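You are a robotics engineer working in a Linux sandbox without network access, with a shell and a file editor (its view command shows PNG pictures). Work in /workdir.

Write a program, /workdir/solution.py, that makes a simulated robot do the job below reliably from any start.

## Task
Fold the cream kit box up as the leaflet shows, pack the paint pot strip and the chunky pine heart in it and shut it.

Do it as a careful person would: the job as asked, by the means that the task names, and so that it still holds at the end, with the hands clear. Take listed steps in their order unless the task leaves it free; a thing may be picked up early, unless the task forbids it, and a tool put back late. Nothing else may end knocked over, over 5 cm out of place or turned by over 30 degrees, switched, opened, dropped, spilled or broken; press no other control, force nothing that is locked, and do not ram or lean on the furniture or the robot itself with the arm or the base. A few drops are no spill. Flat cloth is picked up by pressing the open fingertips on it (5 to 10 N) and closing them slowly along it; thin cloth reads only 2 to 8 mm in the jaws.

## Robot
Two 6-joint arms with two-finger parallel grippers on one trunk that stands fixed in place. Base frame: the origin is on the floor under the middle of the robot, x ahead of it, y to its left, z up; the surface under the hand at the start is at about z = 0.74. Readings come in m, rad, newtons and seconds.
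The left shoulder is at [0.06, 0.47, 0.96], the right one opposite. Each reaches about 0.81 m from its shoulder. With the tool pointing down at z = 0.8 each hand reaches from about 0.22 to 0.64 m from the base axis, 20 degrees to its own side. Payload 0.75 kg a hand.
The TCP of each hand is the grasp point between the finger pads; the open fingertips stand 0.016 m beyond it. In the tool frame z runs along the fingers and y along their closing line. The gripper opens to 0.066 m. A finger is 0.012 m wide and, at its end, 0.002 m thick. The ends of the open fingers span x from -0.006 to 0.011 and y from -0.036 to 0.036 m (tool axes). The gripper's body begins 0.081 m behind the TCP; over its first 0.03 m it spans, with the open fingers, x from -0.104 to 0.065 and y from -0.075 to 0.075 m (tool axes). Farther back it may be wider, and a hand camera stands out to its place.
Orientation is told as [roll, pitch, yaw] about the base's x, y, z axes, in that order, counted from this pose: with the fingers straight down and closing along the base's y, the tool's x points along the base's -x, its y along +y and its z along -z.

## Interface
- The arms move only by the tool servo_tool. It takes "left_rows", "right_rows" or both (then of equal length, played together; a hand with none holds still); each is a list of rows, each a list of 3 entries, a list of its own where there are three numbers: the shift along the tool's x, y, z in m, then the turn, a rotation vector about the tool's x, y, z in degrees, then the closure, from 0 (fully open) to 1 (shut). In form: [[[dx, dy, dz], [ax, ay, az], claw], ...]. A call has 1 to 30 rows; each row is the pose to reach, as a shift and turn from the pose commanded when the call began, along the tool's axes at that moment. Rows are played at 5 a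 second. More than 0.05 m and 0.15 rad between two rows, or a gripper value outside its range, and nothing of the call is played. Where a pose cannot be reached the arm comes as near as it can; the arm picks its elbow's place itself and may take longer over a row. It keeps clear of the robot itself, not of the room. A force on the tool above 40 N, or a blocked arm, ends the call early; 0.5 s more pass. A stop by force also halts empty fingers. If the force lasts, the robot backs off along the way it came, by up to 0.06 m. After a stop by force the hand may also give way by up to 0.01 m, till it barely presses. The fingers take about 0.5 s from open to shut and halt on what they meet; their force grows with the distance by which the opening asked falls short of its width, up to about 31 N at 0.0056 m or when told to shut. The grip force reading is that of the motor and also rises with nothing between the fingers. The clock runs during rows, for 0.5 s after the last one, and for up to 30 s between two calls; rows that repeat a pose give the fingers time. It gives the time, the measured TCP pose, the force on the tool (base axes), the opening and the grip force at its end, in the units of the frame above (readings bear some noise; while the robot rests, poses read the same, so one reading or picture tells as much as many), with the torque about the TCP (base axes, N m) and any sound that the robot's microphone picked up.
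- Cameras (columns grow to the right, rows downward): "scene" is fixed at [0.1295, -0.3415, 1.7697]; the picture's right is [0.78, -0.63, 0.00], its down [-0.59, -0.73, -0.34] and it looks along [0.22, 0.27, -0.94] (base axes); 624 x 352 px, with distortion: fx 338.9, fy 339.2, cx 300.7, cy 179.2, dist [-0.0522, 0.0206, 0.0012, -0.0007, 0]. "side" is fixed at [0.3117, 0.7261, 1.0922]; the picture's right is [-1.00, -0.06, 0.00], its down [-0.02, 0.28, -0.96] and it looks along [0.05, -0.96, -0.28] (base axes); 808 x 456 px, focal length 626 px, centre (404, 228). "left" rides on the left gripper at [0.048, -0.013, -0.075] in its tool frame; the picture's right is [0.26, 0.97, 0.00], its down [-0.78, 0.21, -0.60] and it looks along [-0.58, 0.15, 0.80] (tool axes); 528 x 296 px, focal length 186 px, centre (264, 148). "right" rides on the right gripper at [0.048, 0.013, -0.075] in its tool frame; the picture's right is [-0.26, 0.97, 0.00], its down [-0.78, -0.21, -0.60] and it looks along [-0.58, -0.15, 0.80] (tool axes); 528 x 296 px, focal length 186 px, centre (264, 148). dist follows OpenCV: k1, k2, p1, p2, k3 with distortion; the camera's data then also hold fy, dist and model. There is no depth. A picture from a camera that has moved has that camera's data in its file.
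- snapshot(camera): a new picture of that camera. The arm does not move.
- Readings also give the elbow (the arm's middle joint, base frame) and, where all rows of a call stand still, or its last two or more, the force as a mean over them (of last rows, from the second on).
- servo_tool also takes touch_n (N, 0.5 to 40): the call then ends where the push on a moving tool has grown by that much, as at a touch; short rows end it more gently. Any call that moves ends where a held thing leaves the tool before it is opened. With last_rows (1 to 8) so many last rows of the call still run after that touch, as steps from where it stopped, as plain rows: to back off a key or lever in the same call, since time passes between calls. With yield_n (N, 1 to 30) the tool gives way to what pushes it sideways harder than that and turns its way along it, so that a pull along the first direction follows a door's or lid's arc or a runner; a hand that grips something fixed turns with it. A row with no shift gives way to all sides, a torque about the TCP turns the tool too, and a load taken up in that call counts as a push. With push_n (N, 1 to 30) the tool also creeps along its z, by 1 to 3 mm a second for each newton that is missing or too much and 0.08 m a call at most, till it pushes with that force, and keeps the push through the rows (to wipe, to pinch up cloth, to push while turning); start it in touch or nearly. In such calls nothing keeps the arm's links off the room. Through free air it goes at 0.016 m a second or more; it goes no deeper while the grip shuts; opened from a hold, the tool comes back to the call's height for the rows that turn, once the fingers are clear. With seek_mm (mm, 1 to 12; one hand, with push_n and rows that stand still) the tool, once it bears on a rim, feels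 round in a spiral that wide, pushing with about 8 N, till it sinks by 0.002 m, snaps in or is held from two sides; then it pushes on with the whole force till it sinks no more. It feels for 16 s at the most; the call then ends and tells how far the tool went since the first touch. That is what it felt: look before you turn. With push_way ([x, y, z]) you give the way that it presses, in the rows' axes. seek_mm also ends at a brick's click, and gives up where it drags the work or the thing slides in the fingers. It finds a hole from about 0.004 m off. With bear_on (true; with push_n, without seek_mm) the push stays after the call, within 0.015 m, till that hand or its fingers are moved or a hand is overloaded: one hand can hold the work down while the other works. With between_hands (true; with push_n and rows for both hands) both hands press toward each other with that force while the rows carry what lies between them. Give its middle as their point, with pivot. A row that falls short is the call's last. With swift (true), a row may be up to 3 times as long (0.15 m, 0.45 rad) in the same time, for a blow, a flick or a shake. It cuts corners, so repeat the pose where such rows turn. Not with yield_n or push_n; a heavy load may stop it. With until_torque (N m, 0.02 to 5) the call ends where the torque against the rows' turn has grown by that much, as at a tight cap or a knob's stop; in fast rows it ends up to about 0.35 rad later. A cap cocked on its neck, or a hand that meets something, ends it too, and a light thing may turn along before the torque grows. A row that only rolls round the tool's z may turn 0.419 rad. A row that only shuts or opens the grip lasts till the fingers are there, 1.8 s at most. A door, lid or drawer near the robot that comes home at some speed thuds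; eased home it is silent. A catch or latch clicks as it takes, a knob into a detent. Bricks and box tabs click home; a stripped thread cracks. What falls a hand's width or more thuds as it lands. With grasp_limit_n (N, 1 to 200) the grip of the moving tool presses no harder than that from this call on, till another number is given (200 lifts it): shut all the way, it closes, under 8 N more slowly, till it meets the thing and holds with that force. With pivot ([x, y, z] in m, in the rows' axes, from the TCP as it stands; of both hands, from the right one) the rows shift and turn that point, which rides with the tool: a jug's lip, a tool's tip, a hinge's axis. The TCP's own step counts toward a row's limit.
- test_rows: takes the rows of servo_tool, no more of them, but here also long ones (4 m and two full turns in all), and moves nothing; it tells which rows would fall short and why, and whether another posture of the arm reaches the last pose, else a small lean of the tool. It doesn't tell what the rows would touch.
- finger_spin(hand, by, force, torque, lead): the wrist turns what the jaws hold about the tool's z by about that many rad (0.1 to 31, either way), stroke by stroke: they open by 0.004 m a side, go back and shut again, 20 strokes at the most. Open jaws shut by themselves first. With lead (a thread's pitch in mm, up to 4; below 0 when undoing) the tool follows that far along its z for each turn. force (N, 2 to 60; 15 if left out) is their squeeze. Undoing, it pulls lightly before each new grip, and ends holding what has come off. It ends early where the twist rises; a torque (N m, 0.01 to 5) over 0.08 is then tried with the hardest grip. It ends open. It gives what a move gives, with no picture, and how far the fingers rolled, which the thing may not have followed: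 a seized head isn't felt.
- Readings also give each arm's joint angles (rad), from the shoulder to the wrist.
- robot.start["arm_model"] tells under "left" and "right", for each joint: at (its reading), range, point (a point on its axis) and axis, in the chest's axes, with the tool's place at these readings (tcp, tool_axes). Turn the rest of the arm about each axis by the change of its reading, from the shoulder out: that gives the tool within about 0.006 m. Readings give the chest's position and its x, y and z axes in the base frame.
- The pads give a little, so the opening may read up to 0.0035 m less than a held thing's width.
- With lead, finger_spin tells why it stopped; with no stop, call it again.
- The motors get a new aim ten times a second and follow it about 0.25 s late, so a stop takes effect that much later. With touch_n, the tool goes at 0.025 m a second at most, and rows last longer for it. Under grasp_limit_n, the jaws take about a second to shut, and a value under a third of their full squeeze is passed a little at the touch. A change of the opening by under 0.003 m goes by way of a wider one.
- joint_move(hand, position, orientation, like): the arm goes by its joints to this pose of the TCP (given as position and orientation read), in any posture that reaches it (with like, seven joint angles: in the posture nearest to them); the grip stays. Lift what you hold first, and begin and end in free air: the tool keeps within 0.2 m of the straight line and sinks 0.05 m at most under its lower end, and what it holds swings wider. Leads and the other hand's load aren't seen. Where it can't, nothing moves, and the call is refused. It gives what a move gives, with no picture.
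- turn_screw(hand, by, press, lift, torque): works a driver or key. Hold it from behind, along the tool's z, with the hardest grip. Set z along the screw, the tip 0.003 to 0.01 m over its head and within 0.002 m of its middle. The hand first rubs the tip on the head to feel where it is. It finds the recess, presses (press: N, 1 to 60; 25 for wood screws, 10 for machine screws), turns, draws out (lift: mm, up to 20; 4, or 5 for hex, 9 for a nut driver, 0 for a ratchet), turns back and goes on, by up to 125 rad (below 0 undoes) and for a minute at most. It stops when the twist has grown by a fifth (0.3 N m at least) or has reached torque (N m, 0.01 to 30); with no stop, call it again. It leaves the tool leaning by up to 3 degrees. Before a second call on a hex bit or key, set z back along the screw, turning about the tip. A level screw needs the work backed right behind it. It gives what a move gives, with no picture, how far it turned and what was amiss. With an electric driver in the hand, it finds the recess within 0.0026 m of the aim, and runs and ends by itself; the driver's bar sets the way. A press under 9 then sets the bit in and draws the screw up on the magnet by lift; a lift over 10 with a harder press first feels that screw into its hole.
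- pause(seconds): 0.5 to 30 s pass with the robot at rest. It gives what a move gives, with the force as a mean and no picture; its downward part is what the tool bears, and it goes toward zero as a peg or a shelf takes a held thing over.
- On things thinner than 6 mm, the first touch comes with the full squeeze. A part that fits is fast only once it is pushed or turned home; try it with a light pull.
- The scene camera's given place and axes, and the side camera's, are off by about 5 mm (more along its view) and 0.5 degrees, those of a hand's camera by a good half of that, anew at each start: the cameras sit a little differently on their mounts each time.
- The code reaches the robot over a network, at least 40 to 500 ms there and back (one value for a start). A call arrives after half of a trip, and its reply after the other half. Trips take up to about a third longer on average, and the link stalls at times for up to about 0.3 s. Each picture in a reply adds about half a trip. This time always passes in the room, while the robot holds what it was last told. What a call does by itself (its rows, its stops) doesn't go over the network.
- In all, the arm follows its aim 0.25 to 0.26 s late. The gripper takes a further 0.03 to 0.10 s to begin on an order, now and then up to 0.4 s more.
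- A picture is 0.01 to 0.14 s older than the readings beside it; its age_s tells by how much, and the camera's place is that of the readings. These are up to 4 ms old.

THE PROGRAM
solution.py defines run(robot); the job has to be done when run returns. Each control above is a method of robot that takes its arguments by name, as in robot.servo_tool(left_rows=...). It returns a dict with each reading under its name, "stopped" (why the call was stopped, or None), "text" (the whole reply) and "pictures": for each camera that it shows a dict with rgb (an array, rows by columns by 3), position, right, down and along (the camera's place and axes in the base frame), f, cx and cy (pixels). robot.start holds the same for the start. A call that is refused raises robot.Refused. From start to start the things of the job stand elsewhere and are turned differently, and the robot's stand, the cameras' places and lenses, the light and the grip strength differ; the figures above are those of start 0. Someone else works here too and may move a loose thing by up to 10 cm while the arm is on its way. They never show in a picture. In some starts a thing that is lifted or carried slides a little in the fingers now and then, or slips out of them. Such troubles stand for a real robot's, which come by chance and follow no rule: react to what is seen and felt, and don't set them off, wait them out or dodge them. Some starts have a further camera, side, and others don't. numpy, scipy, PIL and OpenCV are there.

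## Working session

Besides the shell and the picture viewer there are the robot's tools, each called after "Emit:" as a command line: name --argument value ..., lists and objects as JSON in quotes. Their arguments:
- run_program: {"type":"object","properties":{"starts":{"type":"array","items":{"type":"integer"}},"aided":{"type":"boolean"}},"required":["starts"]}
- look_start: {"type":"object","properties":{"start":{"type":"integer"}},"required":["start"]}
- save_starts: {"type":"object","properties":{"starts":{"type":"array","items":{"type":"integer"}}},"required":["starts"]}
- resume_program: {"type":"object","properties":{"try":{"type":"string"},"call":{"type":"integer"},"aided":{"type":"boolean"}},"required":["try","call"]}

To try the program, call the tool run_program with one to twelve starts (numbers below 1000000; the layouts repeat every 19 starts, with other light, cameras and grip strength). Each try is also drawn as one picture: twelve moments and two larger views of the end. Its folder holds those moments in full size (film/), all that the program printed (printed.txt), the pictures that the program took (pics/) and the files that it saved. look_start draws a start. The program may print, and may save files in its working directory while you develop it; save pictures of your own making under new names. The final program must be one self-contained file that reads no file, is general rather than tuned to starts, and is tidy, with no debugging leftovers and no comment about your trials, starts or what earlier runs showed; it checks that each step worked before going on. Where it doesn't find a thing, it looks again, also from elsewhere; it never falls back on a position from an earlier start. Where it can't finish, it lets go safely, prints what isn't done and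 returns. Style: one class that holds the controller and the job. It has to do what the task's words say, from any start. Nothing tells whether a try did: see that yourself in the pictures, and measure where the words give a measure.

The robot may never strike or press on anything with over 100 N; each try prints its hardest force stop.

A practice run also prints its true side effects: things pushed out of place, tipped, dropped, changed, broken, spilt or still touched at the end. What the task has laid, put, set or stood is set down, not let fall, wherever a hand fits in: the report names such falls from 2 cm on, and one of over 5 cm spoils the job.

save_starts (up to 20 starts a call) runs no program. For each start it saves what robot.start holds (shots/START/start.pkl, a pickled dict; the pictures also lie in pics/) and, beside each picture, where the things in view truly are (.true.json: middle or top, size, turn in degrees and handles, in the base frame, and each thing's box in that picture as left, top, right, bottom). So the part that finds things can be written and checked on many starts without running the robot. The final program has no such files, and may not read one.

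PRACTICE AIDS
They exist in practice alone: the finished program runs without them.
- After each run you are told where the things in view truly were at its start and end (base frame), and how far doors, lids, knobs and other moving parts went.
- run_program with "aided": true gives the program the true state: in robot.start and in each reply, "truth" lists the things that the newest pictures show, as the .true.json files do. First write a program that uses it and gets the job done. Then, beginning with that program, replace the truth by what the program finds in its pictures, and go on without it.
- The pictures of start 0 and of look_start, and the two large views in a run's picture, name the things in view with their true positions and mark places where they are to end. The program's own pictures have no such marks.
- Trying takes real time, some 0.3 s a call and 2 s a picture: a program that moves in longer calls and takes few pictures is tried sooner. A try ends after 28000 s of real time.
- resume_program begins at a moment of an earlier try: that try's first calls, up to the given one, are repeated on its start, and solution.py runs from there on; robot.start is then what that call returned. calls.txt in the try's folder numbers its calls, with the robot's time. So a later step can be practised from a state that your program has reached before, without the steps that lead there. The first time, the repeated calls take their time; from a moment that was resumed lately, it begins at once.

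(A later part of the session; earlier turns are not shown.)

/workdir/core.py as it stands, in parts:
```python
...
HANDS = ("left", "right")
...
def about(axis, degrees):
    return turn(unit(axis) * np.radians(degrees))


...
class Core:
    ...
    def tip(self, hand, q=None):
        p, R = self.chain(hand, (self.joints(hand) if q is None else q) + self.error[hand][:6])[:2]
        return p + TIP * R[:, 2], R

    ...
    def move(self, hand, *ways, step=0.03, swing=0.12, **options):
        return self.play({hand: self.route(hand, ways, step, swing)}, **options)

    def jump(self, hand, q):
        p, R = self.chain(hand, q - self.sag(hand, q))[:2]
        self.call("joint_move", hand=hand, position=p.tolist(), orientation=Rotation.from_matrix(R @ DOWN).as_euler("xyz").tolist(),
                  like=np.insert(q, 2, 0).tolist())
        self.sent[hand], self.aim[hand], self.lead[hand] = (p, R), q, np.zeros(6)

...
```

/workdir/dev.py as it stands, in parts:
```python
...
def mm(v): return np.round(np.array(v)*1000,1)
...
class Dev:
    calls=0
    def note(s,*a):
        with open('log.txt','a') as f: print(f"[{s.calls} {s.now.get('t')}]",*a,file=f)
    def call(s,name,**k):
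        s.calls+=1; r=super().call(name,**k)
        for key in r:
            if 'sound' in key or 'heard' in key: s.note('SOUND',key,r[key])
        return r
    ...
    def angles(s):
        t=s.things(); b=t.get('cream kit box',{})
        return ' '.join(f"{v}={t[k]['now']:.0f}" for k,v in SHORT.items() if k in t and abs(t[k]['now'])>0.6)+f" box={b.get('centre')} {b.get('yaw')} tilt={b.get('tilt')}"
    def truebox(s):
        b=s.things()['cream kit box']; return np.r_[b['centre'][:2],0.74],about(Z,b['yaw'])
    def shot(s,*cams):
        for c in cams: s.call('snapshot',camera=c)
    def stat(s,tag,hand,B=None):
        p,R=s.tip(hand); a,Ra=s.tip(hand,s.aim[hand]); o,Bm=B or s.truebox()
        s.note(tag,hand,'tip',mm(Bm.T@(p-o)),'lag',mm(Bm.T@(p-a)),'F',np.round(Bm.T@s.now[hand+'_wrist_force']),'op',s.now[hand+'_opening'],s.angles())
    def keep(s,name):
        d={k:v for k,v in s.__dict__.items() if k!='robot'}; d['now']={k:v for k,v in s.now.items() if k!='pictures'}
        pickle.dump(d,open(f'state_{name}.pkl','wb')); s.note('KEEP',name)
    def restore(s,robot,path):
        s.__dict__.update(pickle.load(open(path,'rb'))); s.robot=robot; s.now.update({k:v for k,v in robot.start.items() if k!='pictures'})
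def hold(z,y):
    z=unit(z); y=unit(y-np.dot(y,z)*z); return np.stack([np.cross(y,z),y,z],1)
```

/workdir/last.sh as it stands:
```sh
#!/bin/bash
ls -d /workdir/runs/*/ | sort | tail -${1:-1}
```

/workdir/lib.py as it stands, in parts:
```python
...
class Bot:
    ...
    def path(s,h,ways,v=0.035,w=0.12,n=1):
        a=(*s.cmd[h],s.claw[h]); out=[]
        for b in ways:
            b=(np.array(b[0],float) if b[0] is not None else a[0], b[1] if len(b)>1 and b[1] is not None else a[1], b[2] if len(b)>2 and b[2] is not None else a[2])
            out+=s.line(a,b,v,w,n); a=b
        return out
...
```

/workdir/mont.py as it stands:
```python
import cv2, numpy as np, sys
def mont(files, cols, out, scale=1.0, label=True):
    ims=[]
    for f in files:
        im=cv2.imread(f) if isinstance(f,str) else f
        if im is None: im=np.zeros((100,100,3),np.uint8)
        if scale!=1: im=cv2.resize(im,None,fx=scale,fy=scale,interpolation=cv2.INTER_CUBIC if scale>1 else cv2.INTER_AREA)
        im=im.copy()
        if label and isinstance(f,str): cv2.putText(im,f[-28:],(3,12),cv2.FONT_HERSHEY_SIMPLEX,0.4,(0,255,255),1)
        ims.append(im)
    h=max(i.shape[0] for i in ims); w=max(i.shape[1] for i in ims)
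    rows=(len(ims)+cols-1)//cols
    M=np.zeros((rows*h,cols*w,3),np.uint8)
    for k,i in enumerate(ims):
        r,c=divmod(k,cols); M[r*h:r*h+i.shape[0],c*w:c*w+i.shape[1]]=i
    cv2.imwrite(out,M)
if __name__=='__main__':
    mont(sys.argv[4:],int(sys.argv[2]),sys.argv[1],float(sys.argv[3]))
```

Emit:
run_program --starts '[10]' --aided true

```text
start 10: the program ran to its end; ended at 92 s after 28 calls; force stops 0; side effects: kit box is still touched; picture: runs/006_start10/film.png
truly, at the start (base frame, m): cream kit box middle [0.382, -0.011, 0.741], turned -172.0 degrees; paint pot strip middle [0.355, 0.302, 0.752], turned -99.0 degrees; cream kit box inside top [0.382, -0.012, 0.742], turned -172.0 degrees; chunky pine heart middle [0.459, 0.251, 0.75], turned 147.0 degrees; cream kit box right side middle [0.28, -0.025, 0.741], turned to -0.0 degrees (shut 90.0, open 0.0); cream kit box back wall middle [0.396, -0.117, 0.741], turned to -0.0 degrees (shut 90.0, open 0.0); cream kit box right back ear middle [0.295, -0.13, 0.741], turned to 0.0 degrees (shut 90.0, open 0.0); cream kit box front wall middle [0.367, 0.095, 0.741], turned to -0.0 degrees (shut 90.0, open 0.0); cream kit box inner wall middle [0.359, 0.152, 0.741], turned to -0.0 degrees (shut 90.0, open 0.0); cream kit box right front ear middle [0.266, 0.081, 0.741], turned to -0.0 degrees (shut 90.0, open 0.0); cream kit box left side middle [0.484, 0.003, 0.741], turned to -0.0 degrees (shut 90.0, open 0.0); cream kit box wall top middle [0.363, 0.124, 0.741], turned to -0.0 degrees (shut 90.0, open 0.0); cream kit box left back ear middle [0.498, -0.102, 0.741], turned to 0.0 degrees (shut 90.0, open 0.0); cream kit box left front ear middle [0.469, 0.109, 0.741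], turned to -0.0 degrees (shut 90.0, open 0.0); cream kit box lid middle [0.41, -0.218, 0.741], turned to 0.0 degrees (shut 90.0, open 0.0); blue sock middle [0.549, 0.345, 0.744], its own corners (two of the hem, then the upper outer ends) [[0.408, 0.382, 0.745], [0.541, 0.279, 0.745], [0.701, 0.352, 0.746], [0.674, 0.402, 0.747]], the middle of its top edge [0.521, 0.35, 0.741], 100% lying open
truly, at the end (base frame, m): cream kit box middle [0.386, -0.016, 0.741], turned -172.0 degrees; paint pot strip middle [0.355, 0.302, 0.752], turned -99.0 degrees; cream kit box inside top [0.386, -0.018, 0.742], turned -172.0 degrees; chunky pine heart middle [0.459, 0.251, 0.75], turned 147.0 degrees; cream kit box front wall middle [0.371, 0.09, 0.741], turned to 0.0 degrees (shut 90.0, open 0.0); cream kit box wall top middle [0.367, 0.118, 0.741], turned to -0.0 degrees (shut 90.0, open 0.0); cream kit box inner wall middle [0.364, 0.147, 0.741], turned to -0.0 degrees (shut 90.0, open 0.0); cream kit box right front ear middle [0.27, 0.076, 0.741], turned to 0.0 degrees (shut 90.0, open 0.0); cream kit box left front ear middle [0.473, 0.104, 0.741], turned to 0.0 degrees (shut 90.0, open 0.0); cream kit box back wall middle [0.401, -0.122, 0.741], turned to 0.0 degrees (shut 90.0, open 0.0); cream kit box right side middle [0.284, -0.03, 0.741], turned to 0.0 degrees (shut 90.0, open 0.0); cream kit box left side middle [0.488, -0.002, 0.741], turned to 0.1 degrees (shut 90.0, open 0.0); cream kit box right back ear middle [0.299, -0.136, 0.741], turned to 0.0 degrees (shut 90.0, open 0.0); cream kit box left back ear middle [0.502, -0.108, 0.741], turned to -0.0 degrees (shut 90.0, open 0.0); cream kit box lid middle [0.415, -0.224, 0.741], turned to -0.0 degrees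 (shut 90.0, open 0.0); cream kit box right lid wing middle [0.324, -0.24, 0.741], turned to 0.0 degrees (shut 90.0, open 0.0)
truly, parts that move: cream kit box right side turns from 90 (shut) to 0 (open) degrees: -0 at the start, -0 to -0 on the way, 0 at the end; cream kit box back wall turns from 90 (shut) to 0 (open) degrees: -0 at the start, -0 to -0 on the way, 0 at the end; cream kit box right back ear turns from 90 (shut) to 0 (open) degrees: 0 at the start, 0 to 0 on the way, 0 at the end; cream kit box front wall turns from 90 (shut) to 0 (open) degrees: -0 at the start, -0 to -0 on the way, 0 at the end; cream kit box inner wall turns from 90 (shut) to 0 (open) degrees: -0 at the start, -0 to -0 on the way, -0 at the end; cream kit box right front ear turns from 90 (shut) to 0 (open) degrees: -0 at the start, -0 to -0 on the way, 0 at the end; cream kit box left side turns from 90 (shut) to 0 (open) degrees: -0 at the start, -0 to 0.1 on the way, 0.1 at the end; cream kit box wall top turns from 90 (shut) to 0 (open) degrees: -0 at the start, -0 to -0 on the way, -0 at the end
```

```bash
cd /workdir; d=$(./last.sh); cat $d/log.txt| sed 's/  */ /g'; python3 mont.py v/a.png 4 0.8 $(ls $d/pics/*_right.png | tail -4)
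```

```text
[4 5.6] above left tip [ 0.7 -50.2 8.1] lag [ 0.7 -0.2 -1.9] F [ 2. -4. 2.] op 0.0001 box=[0.382, -0.011, 0.741] -172.0 tilt=0
[5 7.3] hold left tip [ 0.6 -49.5 2. ] lag [-1.8 4.9 6. ] F [ 2. -4. 10.] op 0.0001 box=[0.385, -0.015, 0.741] -172.0 tilt=0
[6 11.5] above right tip [104.6 51.9 11.8] lag [ 2.3 1.9 -3. ] F [ 0. -1. 2.] op 0.0658 box=[0.385, -0.015, 0.741] -172.0 tilt=0
[7 12.9] down right tip [101.3 52.2 4.8] lag [1. 2.2 0.9] F [ 8. 10. 12.] op 0.0658 box=[0.385, -0.015, 0.741] -172.0 tilt=0
[8 12.9] KEEP a
[9 14.9] push right tip [97.1 48.2 4.8] lag [ 7.7 -1.8 -0.1] F [ 8. 8. 10.] op 0.0658 box=[0.385, -0.015, 0.741] -172.0 tilt=0
[10 16.6] 10 right tip [89.7 50. 13.9] lag [ 0.1 -0. -0.5] F [-2. -1. -3.] op 0.0658 box=[0.385, -0.015, 0.741] -172.0 tilt=0
[11 18.2] 20 right tip [87.9 49.8 20.7] lag [ 0.5 -0.3 -1.9] F [ 0. 0. -2.] op 0.0658 box=[0.385, -0.015, 0.741] -172.0 tilt=0
[12 19.8] 30 right tip [84.9 49.7 27.7] lag [ 0.3 0.8 -2.6] F [-1. -0. -4.] op 0.0658 box=[0.386, -0.016, 0.741] -172.0 tilt=0
[15 21.6] free right tip [97.2 50.4 34.3] lag [ 1.3 1.5 -2.6] F [-3. -4. -2.] op 0.0658 box=[0.386, -0.016, 0.741] -172.0 tilt=0
[16 25.6] 60 right tip [64.5 50.1 39.7] lag [ 1.3 1.2 -2.5] F [-0. -0. -2.] op 0.0658 box=[0.386, -0.016, 0.741] -172.0 tilt=0
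[17 26.6] free right tip [74.7 49.6 56.7] lag [ 1.5 0.8 -2.9] F [-2. -4. -2.] op 0.0658 box=[0.386, -0.016, 0.741] -172.0 tilt=0
[18 31.1] 90 right tip [42. 49.6 45.6] lag [-0.2 0.7 -2.3] F [3. 4. 0.] op 0.0658 box=[0.386, -0.016, 0.741] -172.0 tilt=0
[21 32.8] free right tip [41.6 50.3 69.6] lag [-0.6 1.4 -1.3] F [-1. 0. -2.] op 0.0658 box=[0.386, -0.016, 0.741] -172.0 tilt=0
[22 43.6] later right tip [40.5 48.4 73.9] lag [-1.7 -0.4 3. ] F [-1. 0. -1.] op 0.0658 box=[0.386, -0.016, 0.741] -172.0 tilt=0
[23 48.8] 120 right tip [21.6 49.8 40.9] lag [ 0.4 0.9 -1.4] F [4. 4. 1.] op 0.0658 box=[0.386, -0.016, 0.741] -172.0 tilt=0
[24 50.0] free right tip [31.7 49.6 71.8] lag [ 1.7 0.8 -3. ] F [-4. -4. -2.] op 0.0658 box=[0.386, -0.016, 0.741] -172.0 tilt=0
[25 60.8] later right tip [33.1 50.6 73. ] lag [ 3. 1.7 -1.8] F [-2. -3. -1.] op 0.0658 box=[0.386, -0.016, 0.741] -172.0 tilt=0
[26 91.5] later right tip [33.4 49.5 76.9] lag [3.3 0.7 2.1] F [-1. -1. -1.] op 0.0658 box=[0.386, -0.016, 0.741] -172.0 tilt=0
```

View /workdir/v/a.png

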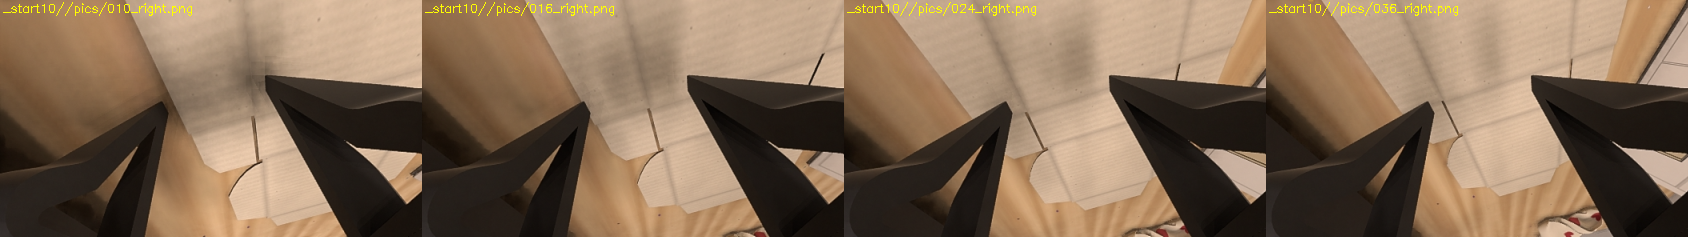

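```bash
cd /workdir; cat > solution.py <<'E'
import sys; sys.path.insert(0,'/workdir')
from dev import *
class J(Dev,Core): pass
def run(robot):
    j=J.__new__(J); j.restore(robot,'/workdir/runs/006_start10/state_a.pkl')
    W=lambda *p:o+B@np.array(p)/1000
    j.move('right',(j.tip('right')[0]+0.02*Z,))
    for tilt,deep,over in((8,0.5,8),(8,0.5,16),(25,0.5,8),(25,0.5,16),(40,0.5,12)):
        o,B=j.truebox(); j.note('-----',tilt,deep,over)
        R=about(B[:,1],tilt)@hold(-Z,-B[:,0]); f=0.035*R[:,1]
        j.move('right',(W(134,50,20)+f,R,0.0),(W(134,50,6)+f,),step=0.01)
        e=j.tip('right')[0]-j.tip('right',j.aim['right'])[0]; f=f-e
        j.move('right',(W(132,50,deep)+f,),step=0.002); j.stat('down','right')
        j.move('right',(W(129-over,50,deep)+f,),step=0.002); j.stat('push','right')
        for z in(2,4,7,10):
            j.move('right',(W(129-over,50,z)+f,),step=0.001); j.stat(z,'right')
        j.shot('right')
        j.move('right',(W(140,50,12)+f,),step=0.005); j.stat('free','right')
E
```

```text
(no output)
```

Emit:
resume_program --try "runs/006_start10" --call 8 --aided true

```text
start 10: the program crashed; ended at 69 s after 38 calls; force stops 0; side effects: kit box is still touched; picture: runs/007_start10/film.png
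truly, at the start (base frame, m): cream kit box middle [0.382, -0.011, 0.741], turned -172.0 degrees; paint pot strip middle [0.355, 0.302, 0.752], turned -99.0 degrees; cream kit box inside top [0.382, -0.012, 0.742], turned -172.0 degrees; chunky pine heart middle [0.459, 0.251, 0.75], turned 147.0 degrees; cream kit box right side middle [0.28, -0.025, 0.741], turned to -0.0 degrees (shut 90.0, open 0.0); cream kit box back wall middle [0.396, -0.117, 0.741], turned to -0.0 degrees (shut 90.0, open 0.0); cream kit box right back ear middle [0.295, -0.13, 0.741], turned to 0.0 degrees (shut 90.0, open 0.0); cream kit box front wall middle [0.367, 0.095, 0.741], turned to -0.0 degrees (shut 90.0, open 0.0); cream kit box inner wall middle [0.359, 0.152, 0.741], turned to -0.0 degrees (shut 90.0, open 0.0); cream kit box right front ear middle [0.266, 0.081, 0.741], turned to -0.0 degrees (shut 90.0, open 0.0); cream kit box left side middle [0.484, 0.003, 0.741], turned to -0.0 degrees (shut 90.0, open 0.0); cream kit box wall top middle [0.363, 0.124, 0.741], turned to -0.0 degrees (shut 90.0, open 0.0); cream kit box left back ear middle [0.498, -0.102, 0.741], turned to 0.0 degrees (shut 90.0, open 0.0); cream kit box left front ear middle [0.469, 0.109, 0.741], turned to -0.0 degrees (shut 90.0, open 0.0); cream kit box lid middle [0.41, -0.218, 0.741], turned to 0.0 degrees (shut 90.0, open 0.0); blue sock middle [0.549, 0.345, 0.744], its own corners (two of the hem, then the upper outer ends) [[0.408, 0.382, 0.745], [0.541, 0.279, 0.745], [0.701, 0.352, 0.746], [0.674, 0.402, 0.747]], the middle of its top edge [0.521, 0.35, 0.741], 100% lying open
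truly, at the end (base frame, m): cream kit box middle [0.399, -0.01, 0.741], turned -165.0 degrees; paint pot strip middle [0.355, 0.302, 0.752], turned -99.0 degrees; cream kit box inside top [0.4, -0.012, 0.742], turned -165.0 degrees; chunky pine heart middle [0.459, 0.251, 0.75], turned 147.0 degrees; cream kit box front wall middle [0.372, 0.093, 0.741], turned to 0.0 degrees (shut 90.0, open 0.0); cream kit box right side middle [0.3, -0.037, 0.741], turned to 0.4 degrees (shut 90.0, open 0.0); cream kit box wall top middle [0.364, 0.121, 0.741], turned to -0.0 degrees (shut 90.0, open 0.0); cream kit box right back ear middle [0.328, -0.139, 0.741], turned to 0.0 degrees (shut 90.0, open 0.0); cream kit box inner wall middle [0.357, 0.149, 0.741], turned to -0.0 degrees (shut 90.0, open 0.0); cream kit box right front ear middle [0.273, 0.067, 0.741], turned to 0.0 degrees (shut 90.0, open 0.0); cream kit box left front ear middle [0.471, 0.119, 0.741], turned to 0.0 degrees (shut 90.0, open 0.0); cream kit box left side middle [0.498, 0.016, 0.741], turned to 0.1 degrees (shut 90.0, open 0.0); cream kit box back wall middle [0.427, -0.114, 0.741], turned to 0.0 degrees (shut 90.0, open 0.0); cream kit box right lid wing middle [0.364, -0.24, 0.741], turned to 0.0 degrees (shut 90.0, open 0.0); cream kit box left back ear middle [0.525, -0.087, 0.741], turned to 0.0 degrees (shut 90.0, open 0.0); cream kit box lid middle [0.453, -0.213, 0.741], turned to -0.0 degrees (shut 90.0, open 0.0)
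truly, parts that move: cream kit box right side turns from 90 (shut) to 0 (open) degrees: -0 at the start, -0 to 2.8 on the way, 0.4 at the end; cream kit box back wall turns from 90 (shut) to 0 (open) degrees: -0 at the start, -0 to -0 on the way, 0 at the end; cream kit box right back ear turns from 90 (shut) to 0 (open) degrees: 0 at the start, 0 to 0 on the way, 0 at the end; cream kit box front wall turns from 90 (shut) to 0 (open) degrees: -0 at the start, -0 to -0 on the way, 0 at the end; cream kit box inner wall turns from 90 (shut) to 0 (open) degrees: -0 at the start, -0 to -0 on the way, -0 at the end; cream kit box right front ear turns from 90 (shut) to 0 (open) degrees: -0 at the start, -0 to -0 on the way, 0 at the end; cream kit box left side turns from 90 (shut) to 0 (open) degrees: -0 at the start, -0 to 0.1 on the way, 0.1 at the end; cream kit box wall top turns from 90 (shut) to 0 (open) degrees: -0 at the start, -0 to -0 on the way, -0 at the end
Traceback (most recent call last):
  File "solution.py", line 11, in run
    j.move('right',(W(134,50,20)+f,R,0.0),(W(134,50,6)+f,),step=0.01)
    ~~~~~~^^^^^^^^^^^^^^^^^^^^^^^^^^^^^^^^^^^^^^^^^^^^^^^^^^^^^^^^^^^
  File "/workdir/core.py", line 142, in move
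    return self.play({hand: self.route(hand, ways, step, swing)}, **options)
           ~~~~~~~~~^^^^^^^^^^^^^^^^^^^^^^^^^^^^^^^^^^^^^^^^^^^^^^^^^^^^^^^^
  File "/workdir/core.py", line 128, in play
    self.call("servo_tool", **call, **options)
    ~~~~~~~~~^^^^^^^^^^^^^^^^^^^^^^^^^^^^^^^^^
  File "/workdir/dev.py", line 12, in call
    s.calls+=1; r=super().call(name,**k)
                  ~~~~~~~~~~~~^^^^^^^^^^
  File "/workdir/core.py", line 137, in call
    reply = getattr(self.robot, name)(**arguments)
Refused: row 2 steps farther than a row can; nothing moved
```

```bash
cd /workdir; d=$(./last.sh); cat $d/log.txt| sed 's/  */ /g;s/ tilt=0//;s/, 0.741//;s/ op 0.0658//'; python3 mont.py v/a.png 5 0.7 $(ls $d/pics/*_right.png | tail -5)
```

```text
[9 14.3] ----- 8 0.5 8
[11 17.1] down right tip [97.3 49. 4.7] lag [-0.1 0. -1. ] F [4. 4. 6.] box=[0.385, -0.015] -172.0
[12 19.0] push right tip [93.6 44.9 5. ] lag [ 7.3 -3.1 -0.7] F [7. 5. 4.] box=[0.385, -0.016] -172.0
[13 20.2] 2 right tip [93.1 46.1 5.4] lag [ 5.7 -2.7 -1.8] F [ 4. 2. -1.] box=[0.386, -0.015] -172.0
[14 21.5] 4 right tip [94.4 44.8 6.7] lag [ 5.2 -2.3 -2.5] F [ 0. -1. -3.] box=[0.387, -0.015] -171.0
[15 22.9] 7 right tip [87.7 45.4 12. ] lag [-1.5 -1.7 -0.2] F [-2. -3. -3.] box=[0.387, -0.015] -171.0
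[16 24.3] 10 right tip [86.7 45.2 16.2] lag [-2.5 -1.9 1. ] F [-3. -2. -2.] box=[0.387, -0.015] -171.0
[18 26.2] free right tip [109.6 48.3 14.7] lag [ 1.4 1.5 -2.5] F [-3. -4. -3.] box=[0.387, -0.015] -171.0
[18 26.2] ----- 8 0.5 16
[20 29.2] down right tip [98.2 49.1 5.5] lag [ 1.4 -0.1 -0.6] F [2. 3. 2.] box=[0.387, -0.015] -171.0
[21 32.0] push right tip [94.3 43.2 4.4] lag [ 9.5 -4.3 -1.7] F [8. 4. 4.] box=[0.392, -0.013] -169.0
[22 33.2] 2 right tip [93.9 43.8 4.8] lag [ 8.1 -3.5 -2.8] F [ 5. 4. -2.] box=[0.393, -0.013] -169.0
[23 34.4] 4 right tip [93.1 44.2 5.1] lag [ 7.3 -3.1 -4.5] F [ 2. -2. -5.] box=[0.393, -0.013] -169.0
[24 35.8] 7 right tip [87.6 46.7 11.2] lag [-0.2 0.2 -1.4] F [-2. -1. -3.] Rs=1 box=[0.394, -0.012] -168.0
[25 37.2] 10 right tip [87.2 47.1 13.6] lag [-0.6 0.6 -2. ] F [ 0. -0. -3.] Rs=1 box=[0.394, -0.012] -168.0
[27 39.6] free right tip [115.7 46. 15.3] lag [ 1. 0.8 -2.3] F [-4. -4. -2.] Rs=1 box=[0.394, -0.012] -168.0
[27 39.6] ----- 25 0.5 8
[27 39.6] short right [ 0.304 -0.082 0.775] 0.0087 [ 67. 29. 109. -39. 35. 179.]
[27 39.6] short right [ 0.304 -0.082 0.768] 0.0128 [ 67. 30. 109. -40. 34. 179.]
[27 39.6] short right [ 0.304 -0.082 0.761] 0.0171 [ 67. 31. 109. -41. 34. 179.]
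[28 41.4] short right [ 0.305 -0.082 0.755] 0.0027 [ 67. 32. 109. -42. 33. 179.]
[28 41.4] short right [ 0.306 -0.082 0.754] 0.0037 [ 67. 32. 109. -42. 33. 179.]
[28 41.4] short right [ 0.306 -0.082 0.752] 0.0046 [ 66. 32. 109. -42. 33. 179.]
[28 41.4] short right [ 0.306 -0.082 0.75 ] 0.0055 [ 66. 32. 109. -42. 32. 179.]
[28 41.4] short right [ 0.306 -0.082 0.748] 0.0065 [ 66. 33. 109. -43. 32. 179.]
[28 41.4] short right [ 0.307 -0.082 0.747] 0.0074 [ 66. 33. 109. -43. 32. 179.]
[29 43.8] down right tip [97.2 45.7 23. ] lag [-2.6 -3.8 16.4] F [1. 2. 1.] Rs=1 box=[0.394, -0.013] -168.0
[30 45.9] push right tip [87.5 47.7 22.5] lag [-1.3 -1.8 16. ] F [3. 3. 1.] Rs=1 box=[0.394, -0.013] -168.0
[31 47.1] 2 right tip [86.7 48.2 23.4] lag [-2.2 -1.4 15.4] F [-0. -1. -2.] Rs=1 box=[0.394, -0.013] -168.0
[32 48.3] 4 right tip [86.7 48. 26.3] lag [-2.1 -1.5 16.3] F [ 1. 0. -3.] Rs=1 box=[0.394, -0.013] -168.0
[33 49.6] 7 right tip [85.6 47.8 30.1] lag [-3.2 -1.8 17.1] F [-1. -1. -3.] Rs=1 box=[0.394, -0.013] -168.0
[34 51.0] 10 right tip [85.6 47.6 32.4] lag [-3.2 -1.9 16.4] F [-1. -2. -4.] Rs=1 box=[0.394, -0.013] -168.0
[36 53.0] free right tip [106. 48.5 34. ] lag [-1.8 -1. 16. ] F [-2. -3. -3.] Rs=1 box=[0.394, -0.013] -168.0
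[36 53.0] ----- 25 0.5 16
[36 53.0] short right [ 0.302 -0.084 0.766] 0.0036 [ 67. 30. 109. -40. 34. 179.]
[36 53.0] short right [ 0.304 -0.083 0.775] 0.009 [ 67. 29. 109. -39. 35. 179.]
[36 53.0] short right [ 0.304 -0.083 0.768] 0.0132 [ 67. 30. 109. -40. 34. 179.]
[36 53.0] short right [ 0.304 -0.083 0.761] 0.0174 [ 67. 31. 109. -41. 33. 179.]
[37 54.6] short right [ 0.304 -0.083 0.757] 0.0024 [ 67. 31. 109. -42. 33. 179.]
[37 54.6] short right [ 0.304 -0.083 0.755] 0.0037 [ 67. 32. 109. -42. 33. 179.]
[37 54.6] short right [ 0.304 -0.084 0.753] 0.0049 [ 67. 32. 109. -42. 33. 179.]
[37 54.6] short right [ 0.304 -0.084 0.752] 0.0062 [ 67. 32. 109. -42. 32. 179.]
[37 54.6] short right [ 0.304 -0.084 0.75 ] 0.0074 [ 67. 32. 109. -43. 32. 179.]
[37 54.6] short right [ 0.304 -0.084 0.748] 0.0087 [ 67. 33. 109. -43. 32. 179.]
[37 54.6] short right [ 0.304 -0.084 0.746] 0.01 [ 67. 33. 109. -43. 32. 179.]
[37 54.6] short right [ 0.304 -0.084 0.744] 0.0113 [ 67. 33. 109. -44. 32. 179.]
[37 54.6] short right [ 0.304 -0.084 0.742] 0.0126 [ 67. 33. 109. -44. 31. 179.]
[37 54.6] short right [ 0.304 -0.084 0.741] 0.0139 [ 67. 34. 109. -44. 31. 179.]
[37 54.6] short right [ 0.304 -0.084 0.739] 0.0152 [ 67. 34. 109. -45. 31. 179.]
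[38 57.9] down right tip [101.4 50.3 14.7] lag [-1.8 -0.8 16. ] F [2. 2. 4.] Rs=1 box=[0.394, -0.013] -168.0
[39 60.7] push right tip [96.1 41. 14.4] lag [ 6.8 -8.3 15.8] F [8. 3. 4.] box=[0.397, -0.011] -166.0
[40 61.9] 2 right tip [95.4 41.8 14.4] lag [ 6. -7.5 14.2] F [ 5. -2. -1.] box=[0.397, -0.011] -166.0
[41 63.1] 4 right tip [95.2 42.6 16.9] lag [ 2.8 -5.6 14.7] F [ 1. -3. -3.] Rs=1 box=[0.399, -0.01] -165.0
[42 64.5] 7 right tip [95.2 42.9 18. ] lag [ 2.8 -5.3 12.8] F [ 2. -2. -4.] Rs=3 box=[0.399, -0.01] -165.0
[43 65.9] 10 right tip [90.5 50.4 22.3] lag [-2. 2.2 14.1] F [ 1. -1. -3.] box=[0.399, -0.01] -165.0
[45 68.3] free right tip [116.3 46.3 25.9] lag [-3.1 -0.5 15.7] F [-2. -4. -3.] box=[0.399, -0.01] -165.0
[45 68.3] ----- 40 0.5 12
[45 68.3] short right [ 0.299 -0.086 0.758] 0.0329 [ 69. 30. 112. -52. 32. 179.]
[45 68.3] short right [ 0.302 -0.086 0.766] 0.0675 [ 69. 29. 114. -60. 32. 179.]
[45 68.3] short right [ 0.305 -0.086 0.774] 0.1005 [ 70. 29. 116. -68. 34. 179.]
[45 68.3] short right [ 0.308 -0.086 0.782] 0.1308 [ 71. 28. 117. -75. 35. 179.]
[45 68.3] short right [ 0.308 -0.086 0.775] 0.1372 [ 71. 29. 117. -76. 35. 179.]
[45 68.3] short right [ 0.308 -0.086 0.768] 0.1436 [ 71. 30. 117. -78. 35. 179.]
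```

View /workdir/v/a.png

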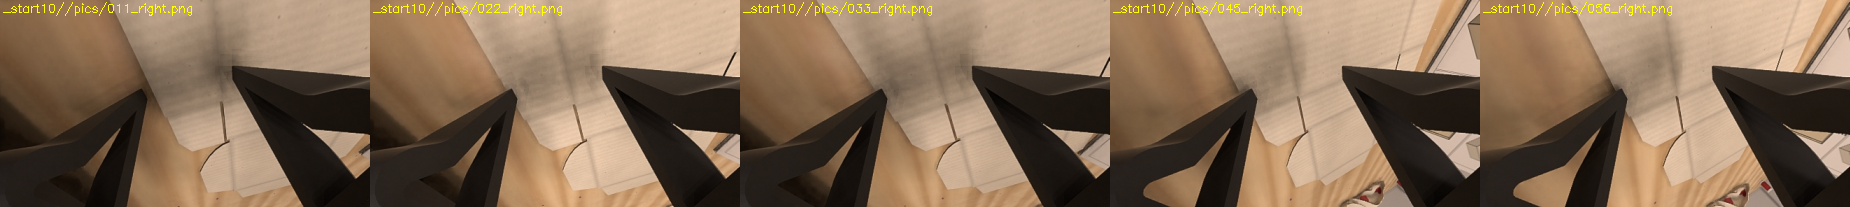

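```bash
cd /workdir; python3 - <<'E'
s=open('dev.py').read()
s=s.replace("    def note(s,*a):\n","    def note(s,*a):\n        if a[0]=='short':\n            if getattr(s,'shorted',-1)==s.calls: return\n            s.shorted=s.calls\n")
s=s.replace("""f" box={b.get('centre')} {b.get('yaw')} tilt={b.get('tilt')}\"""","""f" box={b.get('centre')} {b.get('yaw')}"+(f" tilt={b.get('tilt')}" if b.get('tilt') else '')""")
s=s.replace("s.now[hand+'_opening'],","mm(s.now[hand+'_opening']),s.now[hand+'_grip_force'],")
open('dev.py','w').write(s)
E
cat > show.sh <<'E'
#!/bin/bash
# show.sh [cam] [n] [cols] [scale]
d=$(/workdir/last.sh); sed 's/  */ /g;s/, 0.741//;s/\[ /[/g' $d/log.txt | cut -c1-260
[ -n "$1" ] && python3 /workdir/mont.py /workdir/v/a.png ${3:-4} ${4:-0.7} $(ls $d/pics/*.png | grep -v '/000_' | grep -E "$1" | tail -${2:-4})
exit 0
E
chmod +x show.sh
cat > solution.py <<'E'
import sys; sys.path.insert(0,'/workdir')
from dev import *
class J(Dev,Core): pass
def run(robot):
    j=J(robot)
    j.error['right'][:6]=np.radians([0.5,0.4,-0.3,-0.1,-1.6,-4.7]); j.error['left'][:6]=np.radians([0.6,0.1,-0.2,1.8,-2.6,-0.2])
    o,B=j.truebox(); W=lambda *p:o+B@np.array(p)/1000
    for h in HANDS: j.jump(h,j.aim[h])
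    j.shot('scene'); h='right'
    def pose(tilt,z,gap=0.068):
        R=about(B[:,1],tilt)@hold(-Z,B[:,0]); return W(64,0,z)+gap/2*R[:,1],R
    j.move(h,(*pose(1,100),0),pose(1,10)); j.stat('above',h)
    j.move(h,pose(1,-7),step=0.004); j.stat('down',h); j.shot(h); j.keep('a')
    j.move(h,(None,None,1),(None,),(None,),(None,),grasp_limit_n=7); j.stat('shut',h); j.shot(h)
    for t in(-3,-8,-15,-25,-35):
        j.move(h,pose(t,-7,j.now['right_opening']+0.002),swing=0.03); j.stat(t,h)
        if t in(-8,-35): j.shot(h,'scene')
    p,R=j.tip(h,j.aim[h])
    j.move(h,(p-0.003*R[:,2]+0.01*Z,R,0),(p+0.06*Z+0.02*B[:,0],)); j.stat('free',h)
    j.call('pause',seconds=10); j.stat('later',h); j.shot(h,'scene')
E
```

```text
(no output)
```

Emit:
run_program --starts '[10]' --aided true

```text
start 10: the program ran to its end; ended at 50 s after 21 calls; force stops 0; side effects: none; picture: runs/008_start10/film.png
truly, at the start (base frame, m): cream kit box middle [0.382, -0.011, 0.741], turned -172.0 degrees; paint pot strip middle [0.355, 0.302, 0.752], turned -99.0 degrees; cream kit box inside top [0.382, -0.012, 0.742], turned -172.0 degrees; chunky pine heart middle [0.459, 0.251, 0.75], turned 147.0 degrees; cream kit box right side middle [0.28, -0.025, 0.741], turned to -0.0 degrees (shut 90.0, open 0.0); cream kit box back wall middle [0.396, -0.117, 0.741], turned to -0.0 degrees (shut 90.0, open 0.0); cream kit box right back ear middle [0.295, -0.13, 0.741], turned to 0.0 degrees (shut 90.0, open 0.0); cream kit box front wall middle [0.367, 0.095, 0.741], turned to -0.0 degrees (shut 90.0, open 0.0); cream kit box inner wall middle [0.359, 0.152, 0.741], turned to -0.0 degrees (shut 90.0, open 0.0); cream kit box right front ear middle [0.266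, 0.081, 0.741], turned to -0.0 degrees (shut 90.0, open 0.0); cream kit box left side middle [0.484, 0.003, 0.741], turned to -0.0 degrees (shut 90.0, open 0.0); cream kit box wall top middle [0.363, 0.124, 0.741], turned to -0.0 degrees (shut 90.0, open 0.0); cream kit box left back ear middle [0.498, -0.102, 0.741], turned to 0.0 degrees (shut 90.0, open 0.0); cream kit box left front ear middle [0.469, 0.109, 0.741], turned to -0.0 degrees (shut 90.0, open 0.0); cream kit box lid middle [0.41, -0.218, 0.741], turned to 0.0 degrees (shut 90.0, open 0.0); blue sock middle [0.549, 0.345, 0.744], its own corners (two of the hem, then the upper outer ends) [[0.408, 0.382, 0.745], [0.541, 0.279, 0.745], [0.701, 0.352, 0.746], [0.674, 0.402, 0.747]], the middle of its top edge [0.521, 0.35, 0.741], 100% lying open
truly, at the end (base frame, m): cream kit box middle [0.384, -0.006, 0.741], turned -172.0 degrees; paint pot strip middle [0.355, 0.302, 0.752], turned -99.0 degrees; cream kit box inside top [0.384, -0.007, 0.742], turned -172.0 degrees; chunky pine heart middle [0.459, 0.251, 0.75], turned 147.0 degrees; cream kit box right side middle [0.282, -0.02, 0.743], turned to 3.9 degrees (shut 90.0, open 0.0); cream kit box right back ear middle [0.296, -0.125, 0.743], turned to 0.1 degrees (shut 90.0, open 0.0); cream kit box right front ear middle [0.268, 0.087, 0.743], turned to 0.0 degrees (shut 90.0, open 0.0); cream kit box back wall middle [0.398, -0.112, 0.741], turned to 0.0 degrees (shut 90.0, open 0.0); cream kit box front wall middle [0.37, 0.1, 0.741], turned to 0.0 degrees (shut 90.0, open 0.0); cream kit box wall top middle [0.366, 0.129, 0.741], turned to 0.0 degrees (shut 90.0, open 0.0); cream kit box inner wall middle [0.362, 0.157, 0.741], turned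 to -0.0 degrees (shut 90.0, open 0.0); cream kit box left side middle [0.485, 0.008, 0.741], turned to 0.0 degrees (shut 90.0, open 0.0); cream kit box right lid wing middle [0.32, -0.229, 0.741], turned to 0.0 degrees (shut 90.0, open 0.0); cream kit box left back ear middle [0.499, -0.098, 0.741], turned to 0.2 degrees (shut 90.0, open 0.0); cream kit box left front ear middle [0.471, 0.114, 0.741], turned to 0.2 degrees (shut 90.0, open 0.0); cream kit box lid middle [0.411, -0.214, 0.741], turned to -0.1 degrees (shut 90.0, open 0.0)
truly, parts that move: cream kit box right side turns from 90 (shut) to 0 (open) degrees: -0 at the start, -0 to 19.3 on the way, 3.9 at the end; cream kit box back wall turns from 90 (shut) to 0 (open) degrees: -0 at the start, -0 to 0.1 on the way, 0 at the end; cream kit box right back ear turns from 90 (shut) to 0 (open) degrees: 0 at the start, 0 to 0.1 on the way, 0.1 at the end; cream kit box front wall turns from 90 (shut) to 0 (open) degrees: -0 at the start, -0 to -0 on the way, 0 at the end; cream kit box inner wall turns from 90 (shut) to 0 (open) degrees: -0 at the start, -0 to -0 on the way, -0 at the end; cream kit box right front ear turns from 90 (shut) to 0 (open) degrees: -0 at the start, -0 to -0 on the way, 0 at the end; cream kit box left side turns from 90 (shut) to 0 (open) degrees: -0 at the start, -0 to -0 on the way, 0 at the end; cream kit box wall top turns from 90 (shut) to 0 (open) degrees: -0 at the start, -0 to -0 on the way, 0 at the end
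```

```bash
cd /workdir; ./show.sh . 8
```

```text
[4 6.5] above right tip [99.9 0.7 8.7] lag [1.9 0.7 -0.7] F [-0. -1. 2.] op 65.8 0.0 box=[0.382, -0.011] -172.0
[5 8.3] down right tip [99.2 -0.3 1.4] lag [0. -1.1 9. ] F [5. 7. 18.] op 65.2 0.2 box=[0.383, -0.01] -172.0
[6 8.3] KEEP a
[7 25.0] shut right tip [96.5 0.1 1.5] lag [-2.7 -1.7 9.1] F [4. 5. 17.] op 60.1 5.9 box=[0.383, -0.009] -172.0
[9 26.8] -3 right tip [96.6 1.1 3.7] lag [-0.7 -3.2 9.1] F [7. 7. 15.] op 59.8 5.8 Rs=5 box=[0.384, -0.008] -173.0
[10 28.2] -8 right tip [96.1 1.7 6.1] lag [-0.9 -3.7 8.8] F [6. 7. 14.] op 59.8 4.7 Rs=11 box=[0.384, -0.007] -173.0
[13 31.3] -15 right tip [94.9 1.6 10.1] lag [-1.4 -3.7 9.1] F [6. 7. 14.] op 59.2 6.2 Rs=19 box=[0.384, -0.007] -173.0
[14 33.4] -25 right tip [85.8 0.9 11.6] lag [-4.3 -2.4 5.7] F [2. 3. 8.] op 40.1 0.0 Rs=4 box=[0.38, -0.008] -172.0
[14 33.4] short right [0.302 -0.022 0.745] 0.0136 [51. 68. 36. 24. 101. -43.]
[15 35.7] -35 right tip [70.6 1.3 16. ] lag [-0.7 0.6 -0.9] F [6. 6. 1.] op 0.1 1.2 Rs=4 box=[0.375, -0.008] -172.0
[18 38.4] free right tip [100.6 1.5 72.9] lag [0.1 0.2 -4. ] F [-6. -7. -2.] op 65.9 0.0 Rs=4 box=[0.384, -0.006] -172.0
[19 49.1] later right tip [101. 1.7 74.7] lag [0.5 0.3 -2.2] F [-4. -5. -2.] op 65.9 0.0 Rs=4 box=[0.384, -0.006] -172.0
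```

View /workdir/v/a.png

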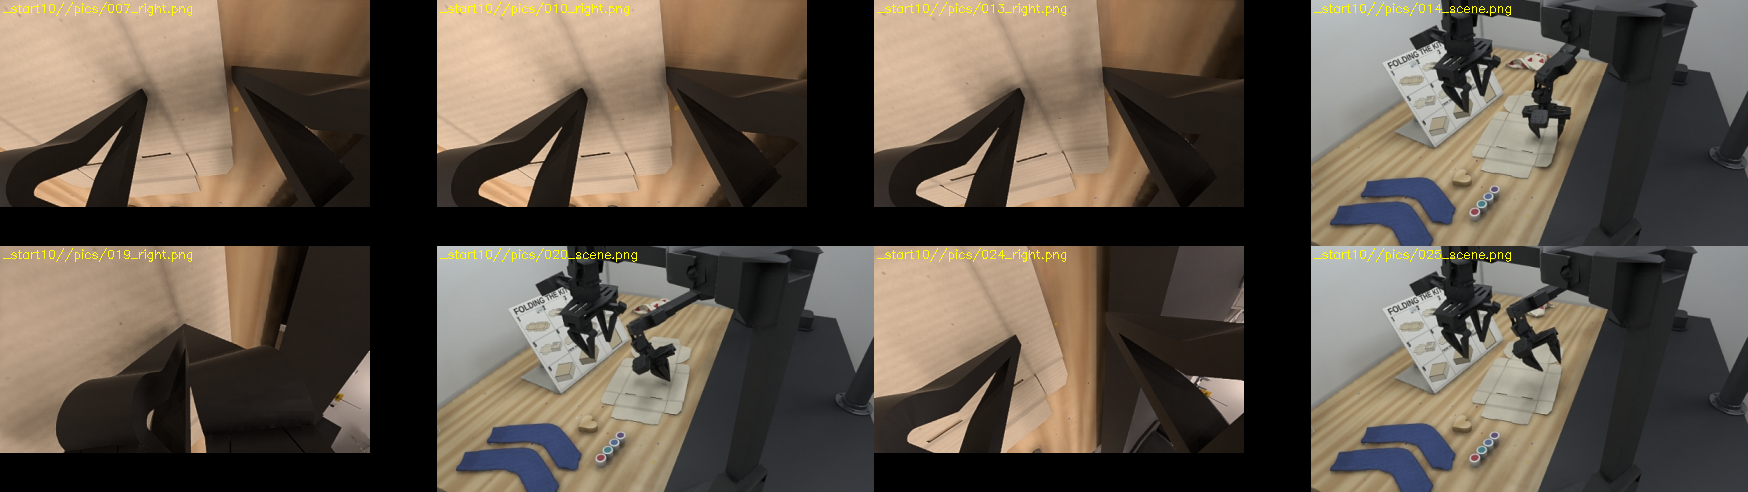

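```bash
cd /workdir
cat > solution.py <<'E'
import sys; sys.path.insert(0,'/workdir')
from dev import *
class J(Dev,Core): pass
def run(robot):
    j=J(robot)
    j.error['right'][:6]=np.radians([0.5,0.4,-0.3,-0.1,-1.6,-4.7]); j.error['left'][:6]=np.radians([0.6,0.1,-0.2,1.8,-2.6,-0.2])
    o,B=j.truebox(); W=lambda *p:o+B@np.array(p)/1000
    for h in HANDS: j.jump(h,j.aim[h])
    j.shot('scene'); h='right'
    R=hold(-Z,-B[:,1])
    j.move(h,(W(0,40,100),R,0),(W(0,40,10),)); j.move(h,(W(0,40,-5),),step=0.004); j.stat('down',h)
    p=W(0,40,-5)+[-0.03,-0.16,0]
    j.move(h,(p,about(Z,-8)@R),step=0.015); j.stat('dragged',h)
    j.move(h,(p+0.012*Z,),step=0.004);j.move(h,(p+0.1*Z,)); j.stat('up',h); j.keep('a')
    def pose(tilt,z,gap=0.068,x=64):
        R=about(B[:,1],tilt)@hold(-Z,B[:,0]); return W(x,0,z)+gap/2*R[:,1],R
    for k,(end,x) in enumerate(((-35,64),(-35,64),(-30,70),(-25,72),(-35,72))):
        o,B=j.truebox(); j.note('---')
        j.move(h,(*pose(1,70,x=x),0),pose(1,10,x=x)); j.move(h,pose(1,-7,x=x),step=0.004); j.stat('down',h)
        j.move(h,(None,None,1/3) if k<2 else (None,None,1),grasp_limit_n=8); j.stat('shut',h)
        g=j.now['right_opening']+0.002; j.claw[h]=1
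        j.move(h,pose(end/2,-7,g-0.001 if k<2 else g,x),pose(end,-7,g-0.003 if k<2 else g,x),swing=0.08); j.stat(end,h)
        j.shot(h)
        p,R=j.tip(h,j.aim[h]); j.claw[h]=0
        j.move(h,(p+0.004*Z,R,0),(p+0.07*Z+0.0*B[:,0],)); j.stat('free',h); j.shot('scene')
    j.call('pause',seconds=20); j.stat('later',h)
E
```

```text
(no output)
```

Emit:
run_program --starts '[10]' --aided true

```text
start 10: the program ran to its end; ended at 121 s after 44 calls; force stops 1, the hardest at 40 N; side effects: kit box is still touched; picture: runs/009_start10/film.png
truly, at the start (base frame, m): cream kit box middle [0.382, -0.011, 0.741], turned -172.0 degrees; paint pot strip middle [0.355, 0.302, 0.752], turned -99.0 degrees; cream kit box inside top [0.382, -0.012, 0.742], turned -172.0 degrees; chunky pine heart middle [0.459, 0.251, 0.75], turned 147.0 degrees; cream kit box right side middle [0.28, -0.025, 0.741], turned to -0.0 degrees (shut 90.0, open 0.0); cream kit box back wall middle [0.396, -0.117, 0.741], turned to -0.0 degrees (shut 90.0, open 0.0); cream kit box right back ear middle [0.295, -0.13, 0.741], turned to 0.0 degrees (shut 90.0, open 0.0); cream kit box front wall middle [0.367, 0.095, 0.741], turned to -0.0 degrees (shut 90.0, open 0.0); cream kit box inner wall middle [0.359, 0.152, 0.741], turned to -0.0 degrees (shut 90.0, open 0.0); cream kit box right front ear middle [0.266, 0.081, 0.741], turned to -0.0 degrees (shut 90.0, open 0.0); cream kit box left side middle [0.484, 0.003, 0.741], turned to -0.0 degrees (shut 90.0, open 0.0); cream kit box wall top middle [0.363, 0.124, 0.741], turned to -0.0 degrees (shut 90.0, open 0.0); cream kit box left back ear middle [0.498, -0.102, 0.741], turned to 0.0 degrees (shut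 90.0, open 0.0); cream kit box left front ear middle [0.469, 0.109, 0.741], turned to -0.0 degrees (shut 90.0, open 0.0); cream kit box lid middle [0.41, -0.218, 0.741], turned to 0.0 degrees (shut 90.0, open 0.0); blue sock middle [0.549, 0.345, 0.744], its own corners (two of the hem, then the upper outer ends) [[0.408, 0.382, 0.745], [0.541, 0.279, 0.745], [0.701, 0.352, 0.746], [0.674, 0.402, 0.747]], the middle of its top edge [0.521, 0.35, 0.741], 100% lying open
truly, at the end (base frame, m): cream kit box middle [0.399, -0.101, 0.741], turned -175.0 degrees; paint pot strip middle [0.355, 0.302, 0.752], turned -99.0 degrees; cream kit box inside top [0.399, -0.102, 0.742], turned -175.0 degrees; chunky pine heart middle [0.459, 0.251, 0.75], turned 147.0 degrees; cream kit box right side middle [0.3, -0.109, 0.754], turned to 29.0 degrees (shut 90.0, open 0.0); cream kit box right back ear middle [0.31, -0.215, 0.754], turned to 0.1 degrees (shut 90.0, open 0.0); cream kit box right front ear middle [0.291, -0.003, 0.754], turned to -0.1 degrees (shut 90.0, open 0.0); cream kit box back wall middle [0.409, -0.207, 0.741], turned to 0.3 degrees (shut 90.0, open 0.0); cream kit box front wall middle [0.39, 0.006, 0.741], turned to 0.5 degrees (shut 90.0, open 0.0); cream kit box wall top middle [0.387, 0.035, 0.742], turned to -0.2 degrees (shut 90.0, open 0.0); cream kit box inner wall middle [0.384, 0.064, 0.742], turned to -0.1 degrees (shut 90.0, open 0.0); cream kit box left side middle [0.501, -0.092, 0.741], turned to 0.3 degrees (shut 90.0, open 0.0); cream kit box right lid wing middle [0.326, -0.321, 0.741], turned to 0.2 degrees (shut 90.0, open 0.0); cream kit box left back ear middle [0.51, -0.198, 0.742], turned to 0.3 degrees (shut 90.0, open 0.0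); cream kit box left front ear middle [0.492, 0.015, 0.742], turned to 0.3 degrees (shut 90.0, open 0.0); cream kit box lid middle [0.418, -0.309, 0.741], turned to -0.3 degrees (shut 90.0, open 0.0)
truly, parts that move: cream kit box right side turns from 90 (shut) to 0 (open) degrees: -0 at the start, -0 to 61.3 on the way, 29 at the end; cream kit box back wall turns from 90 (shut) to 0 (open) degrees: -0 at the start, -0 to 0.3 on the way, 0.3 at the end; cream kit box right back ear turns from 90 (shut) to 0 (open) degrees: 0 at the start, 0 to 0.1 on the way, 0.1 at the end; cream kit box front wall turns from 90 (shut) to 0 (open) degrees: -0 at the start, -0 to 0.6 on the way, 0.5 at the end; cream kit box inner wall turns from 90 (shut) to 0 (open) degrees: -0 at the start, -0.1 to -0 on the way, -0.1 at the end; cream kit box right front ear turns from 90 (shut) to 0 (open) degrees: -0 at the start, -0.1 to -0 on the way, -0.1 at the end; cream kit box left side turns from 90 (shut) to 0 (open) degrees: -0 at the start, -0 to 0.3 on the way, 0.3 at the end; cream kit box wall top turns from 90 (shut) to 0 (open) degrees: -0 at the start, -0.2 to -0 on the way, -0.2 at the end
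```

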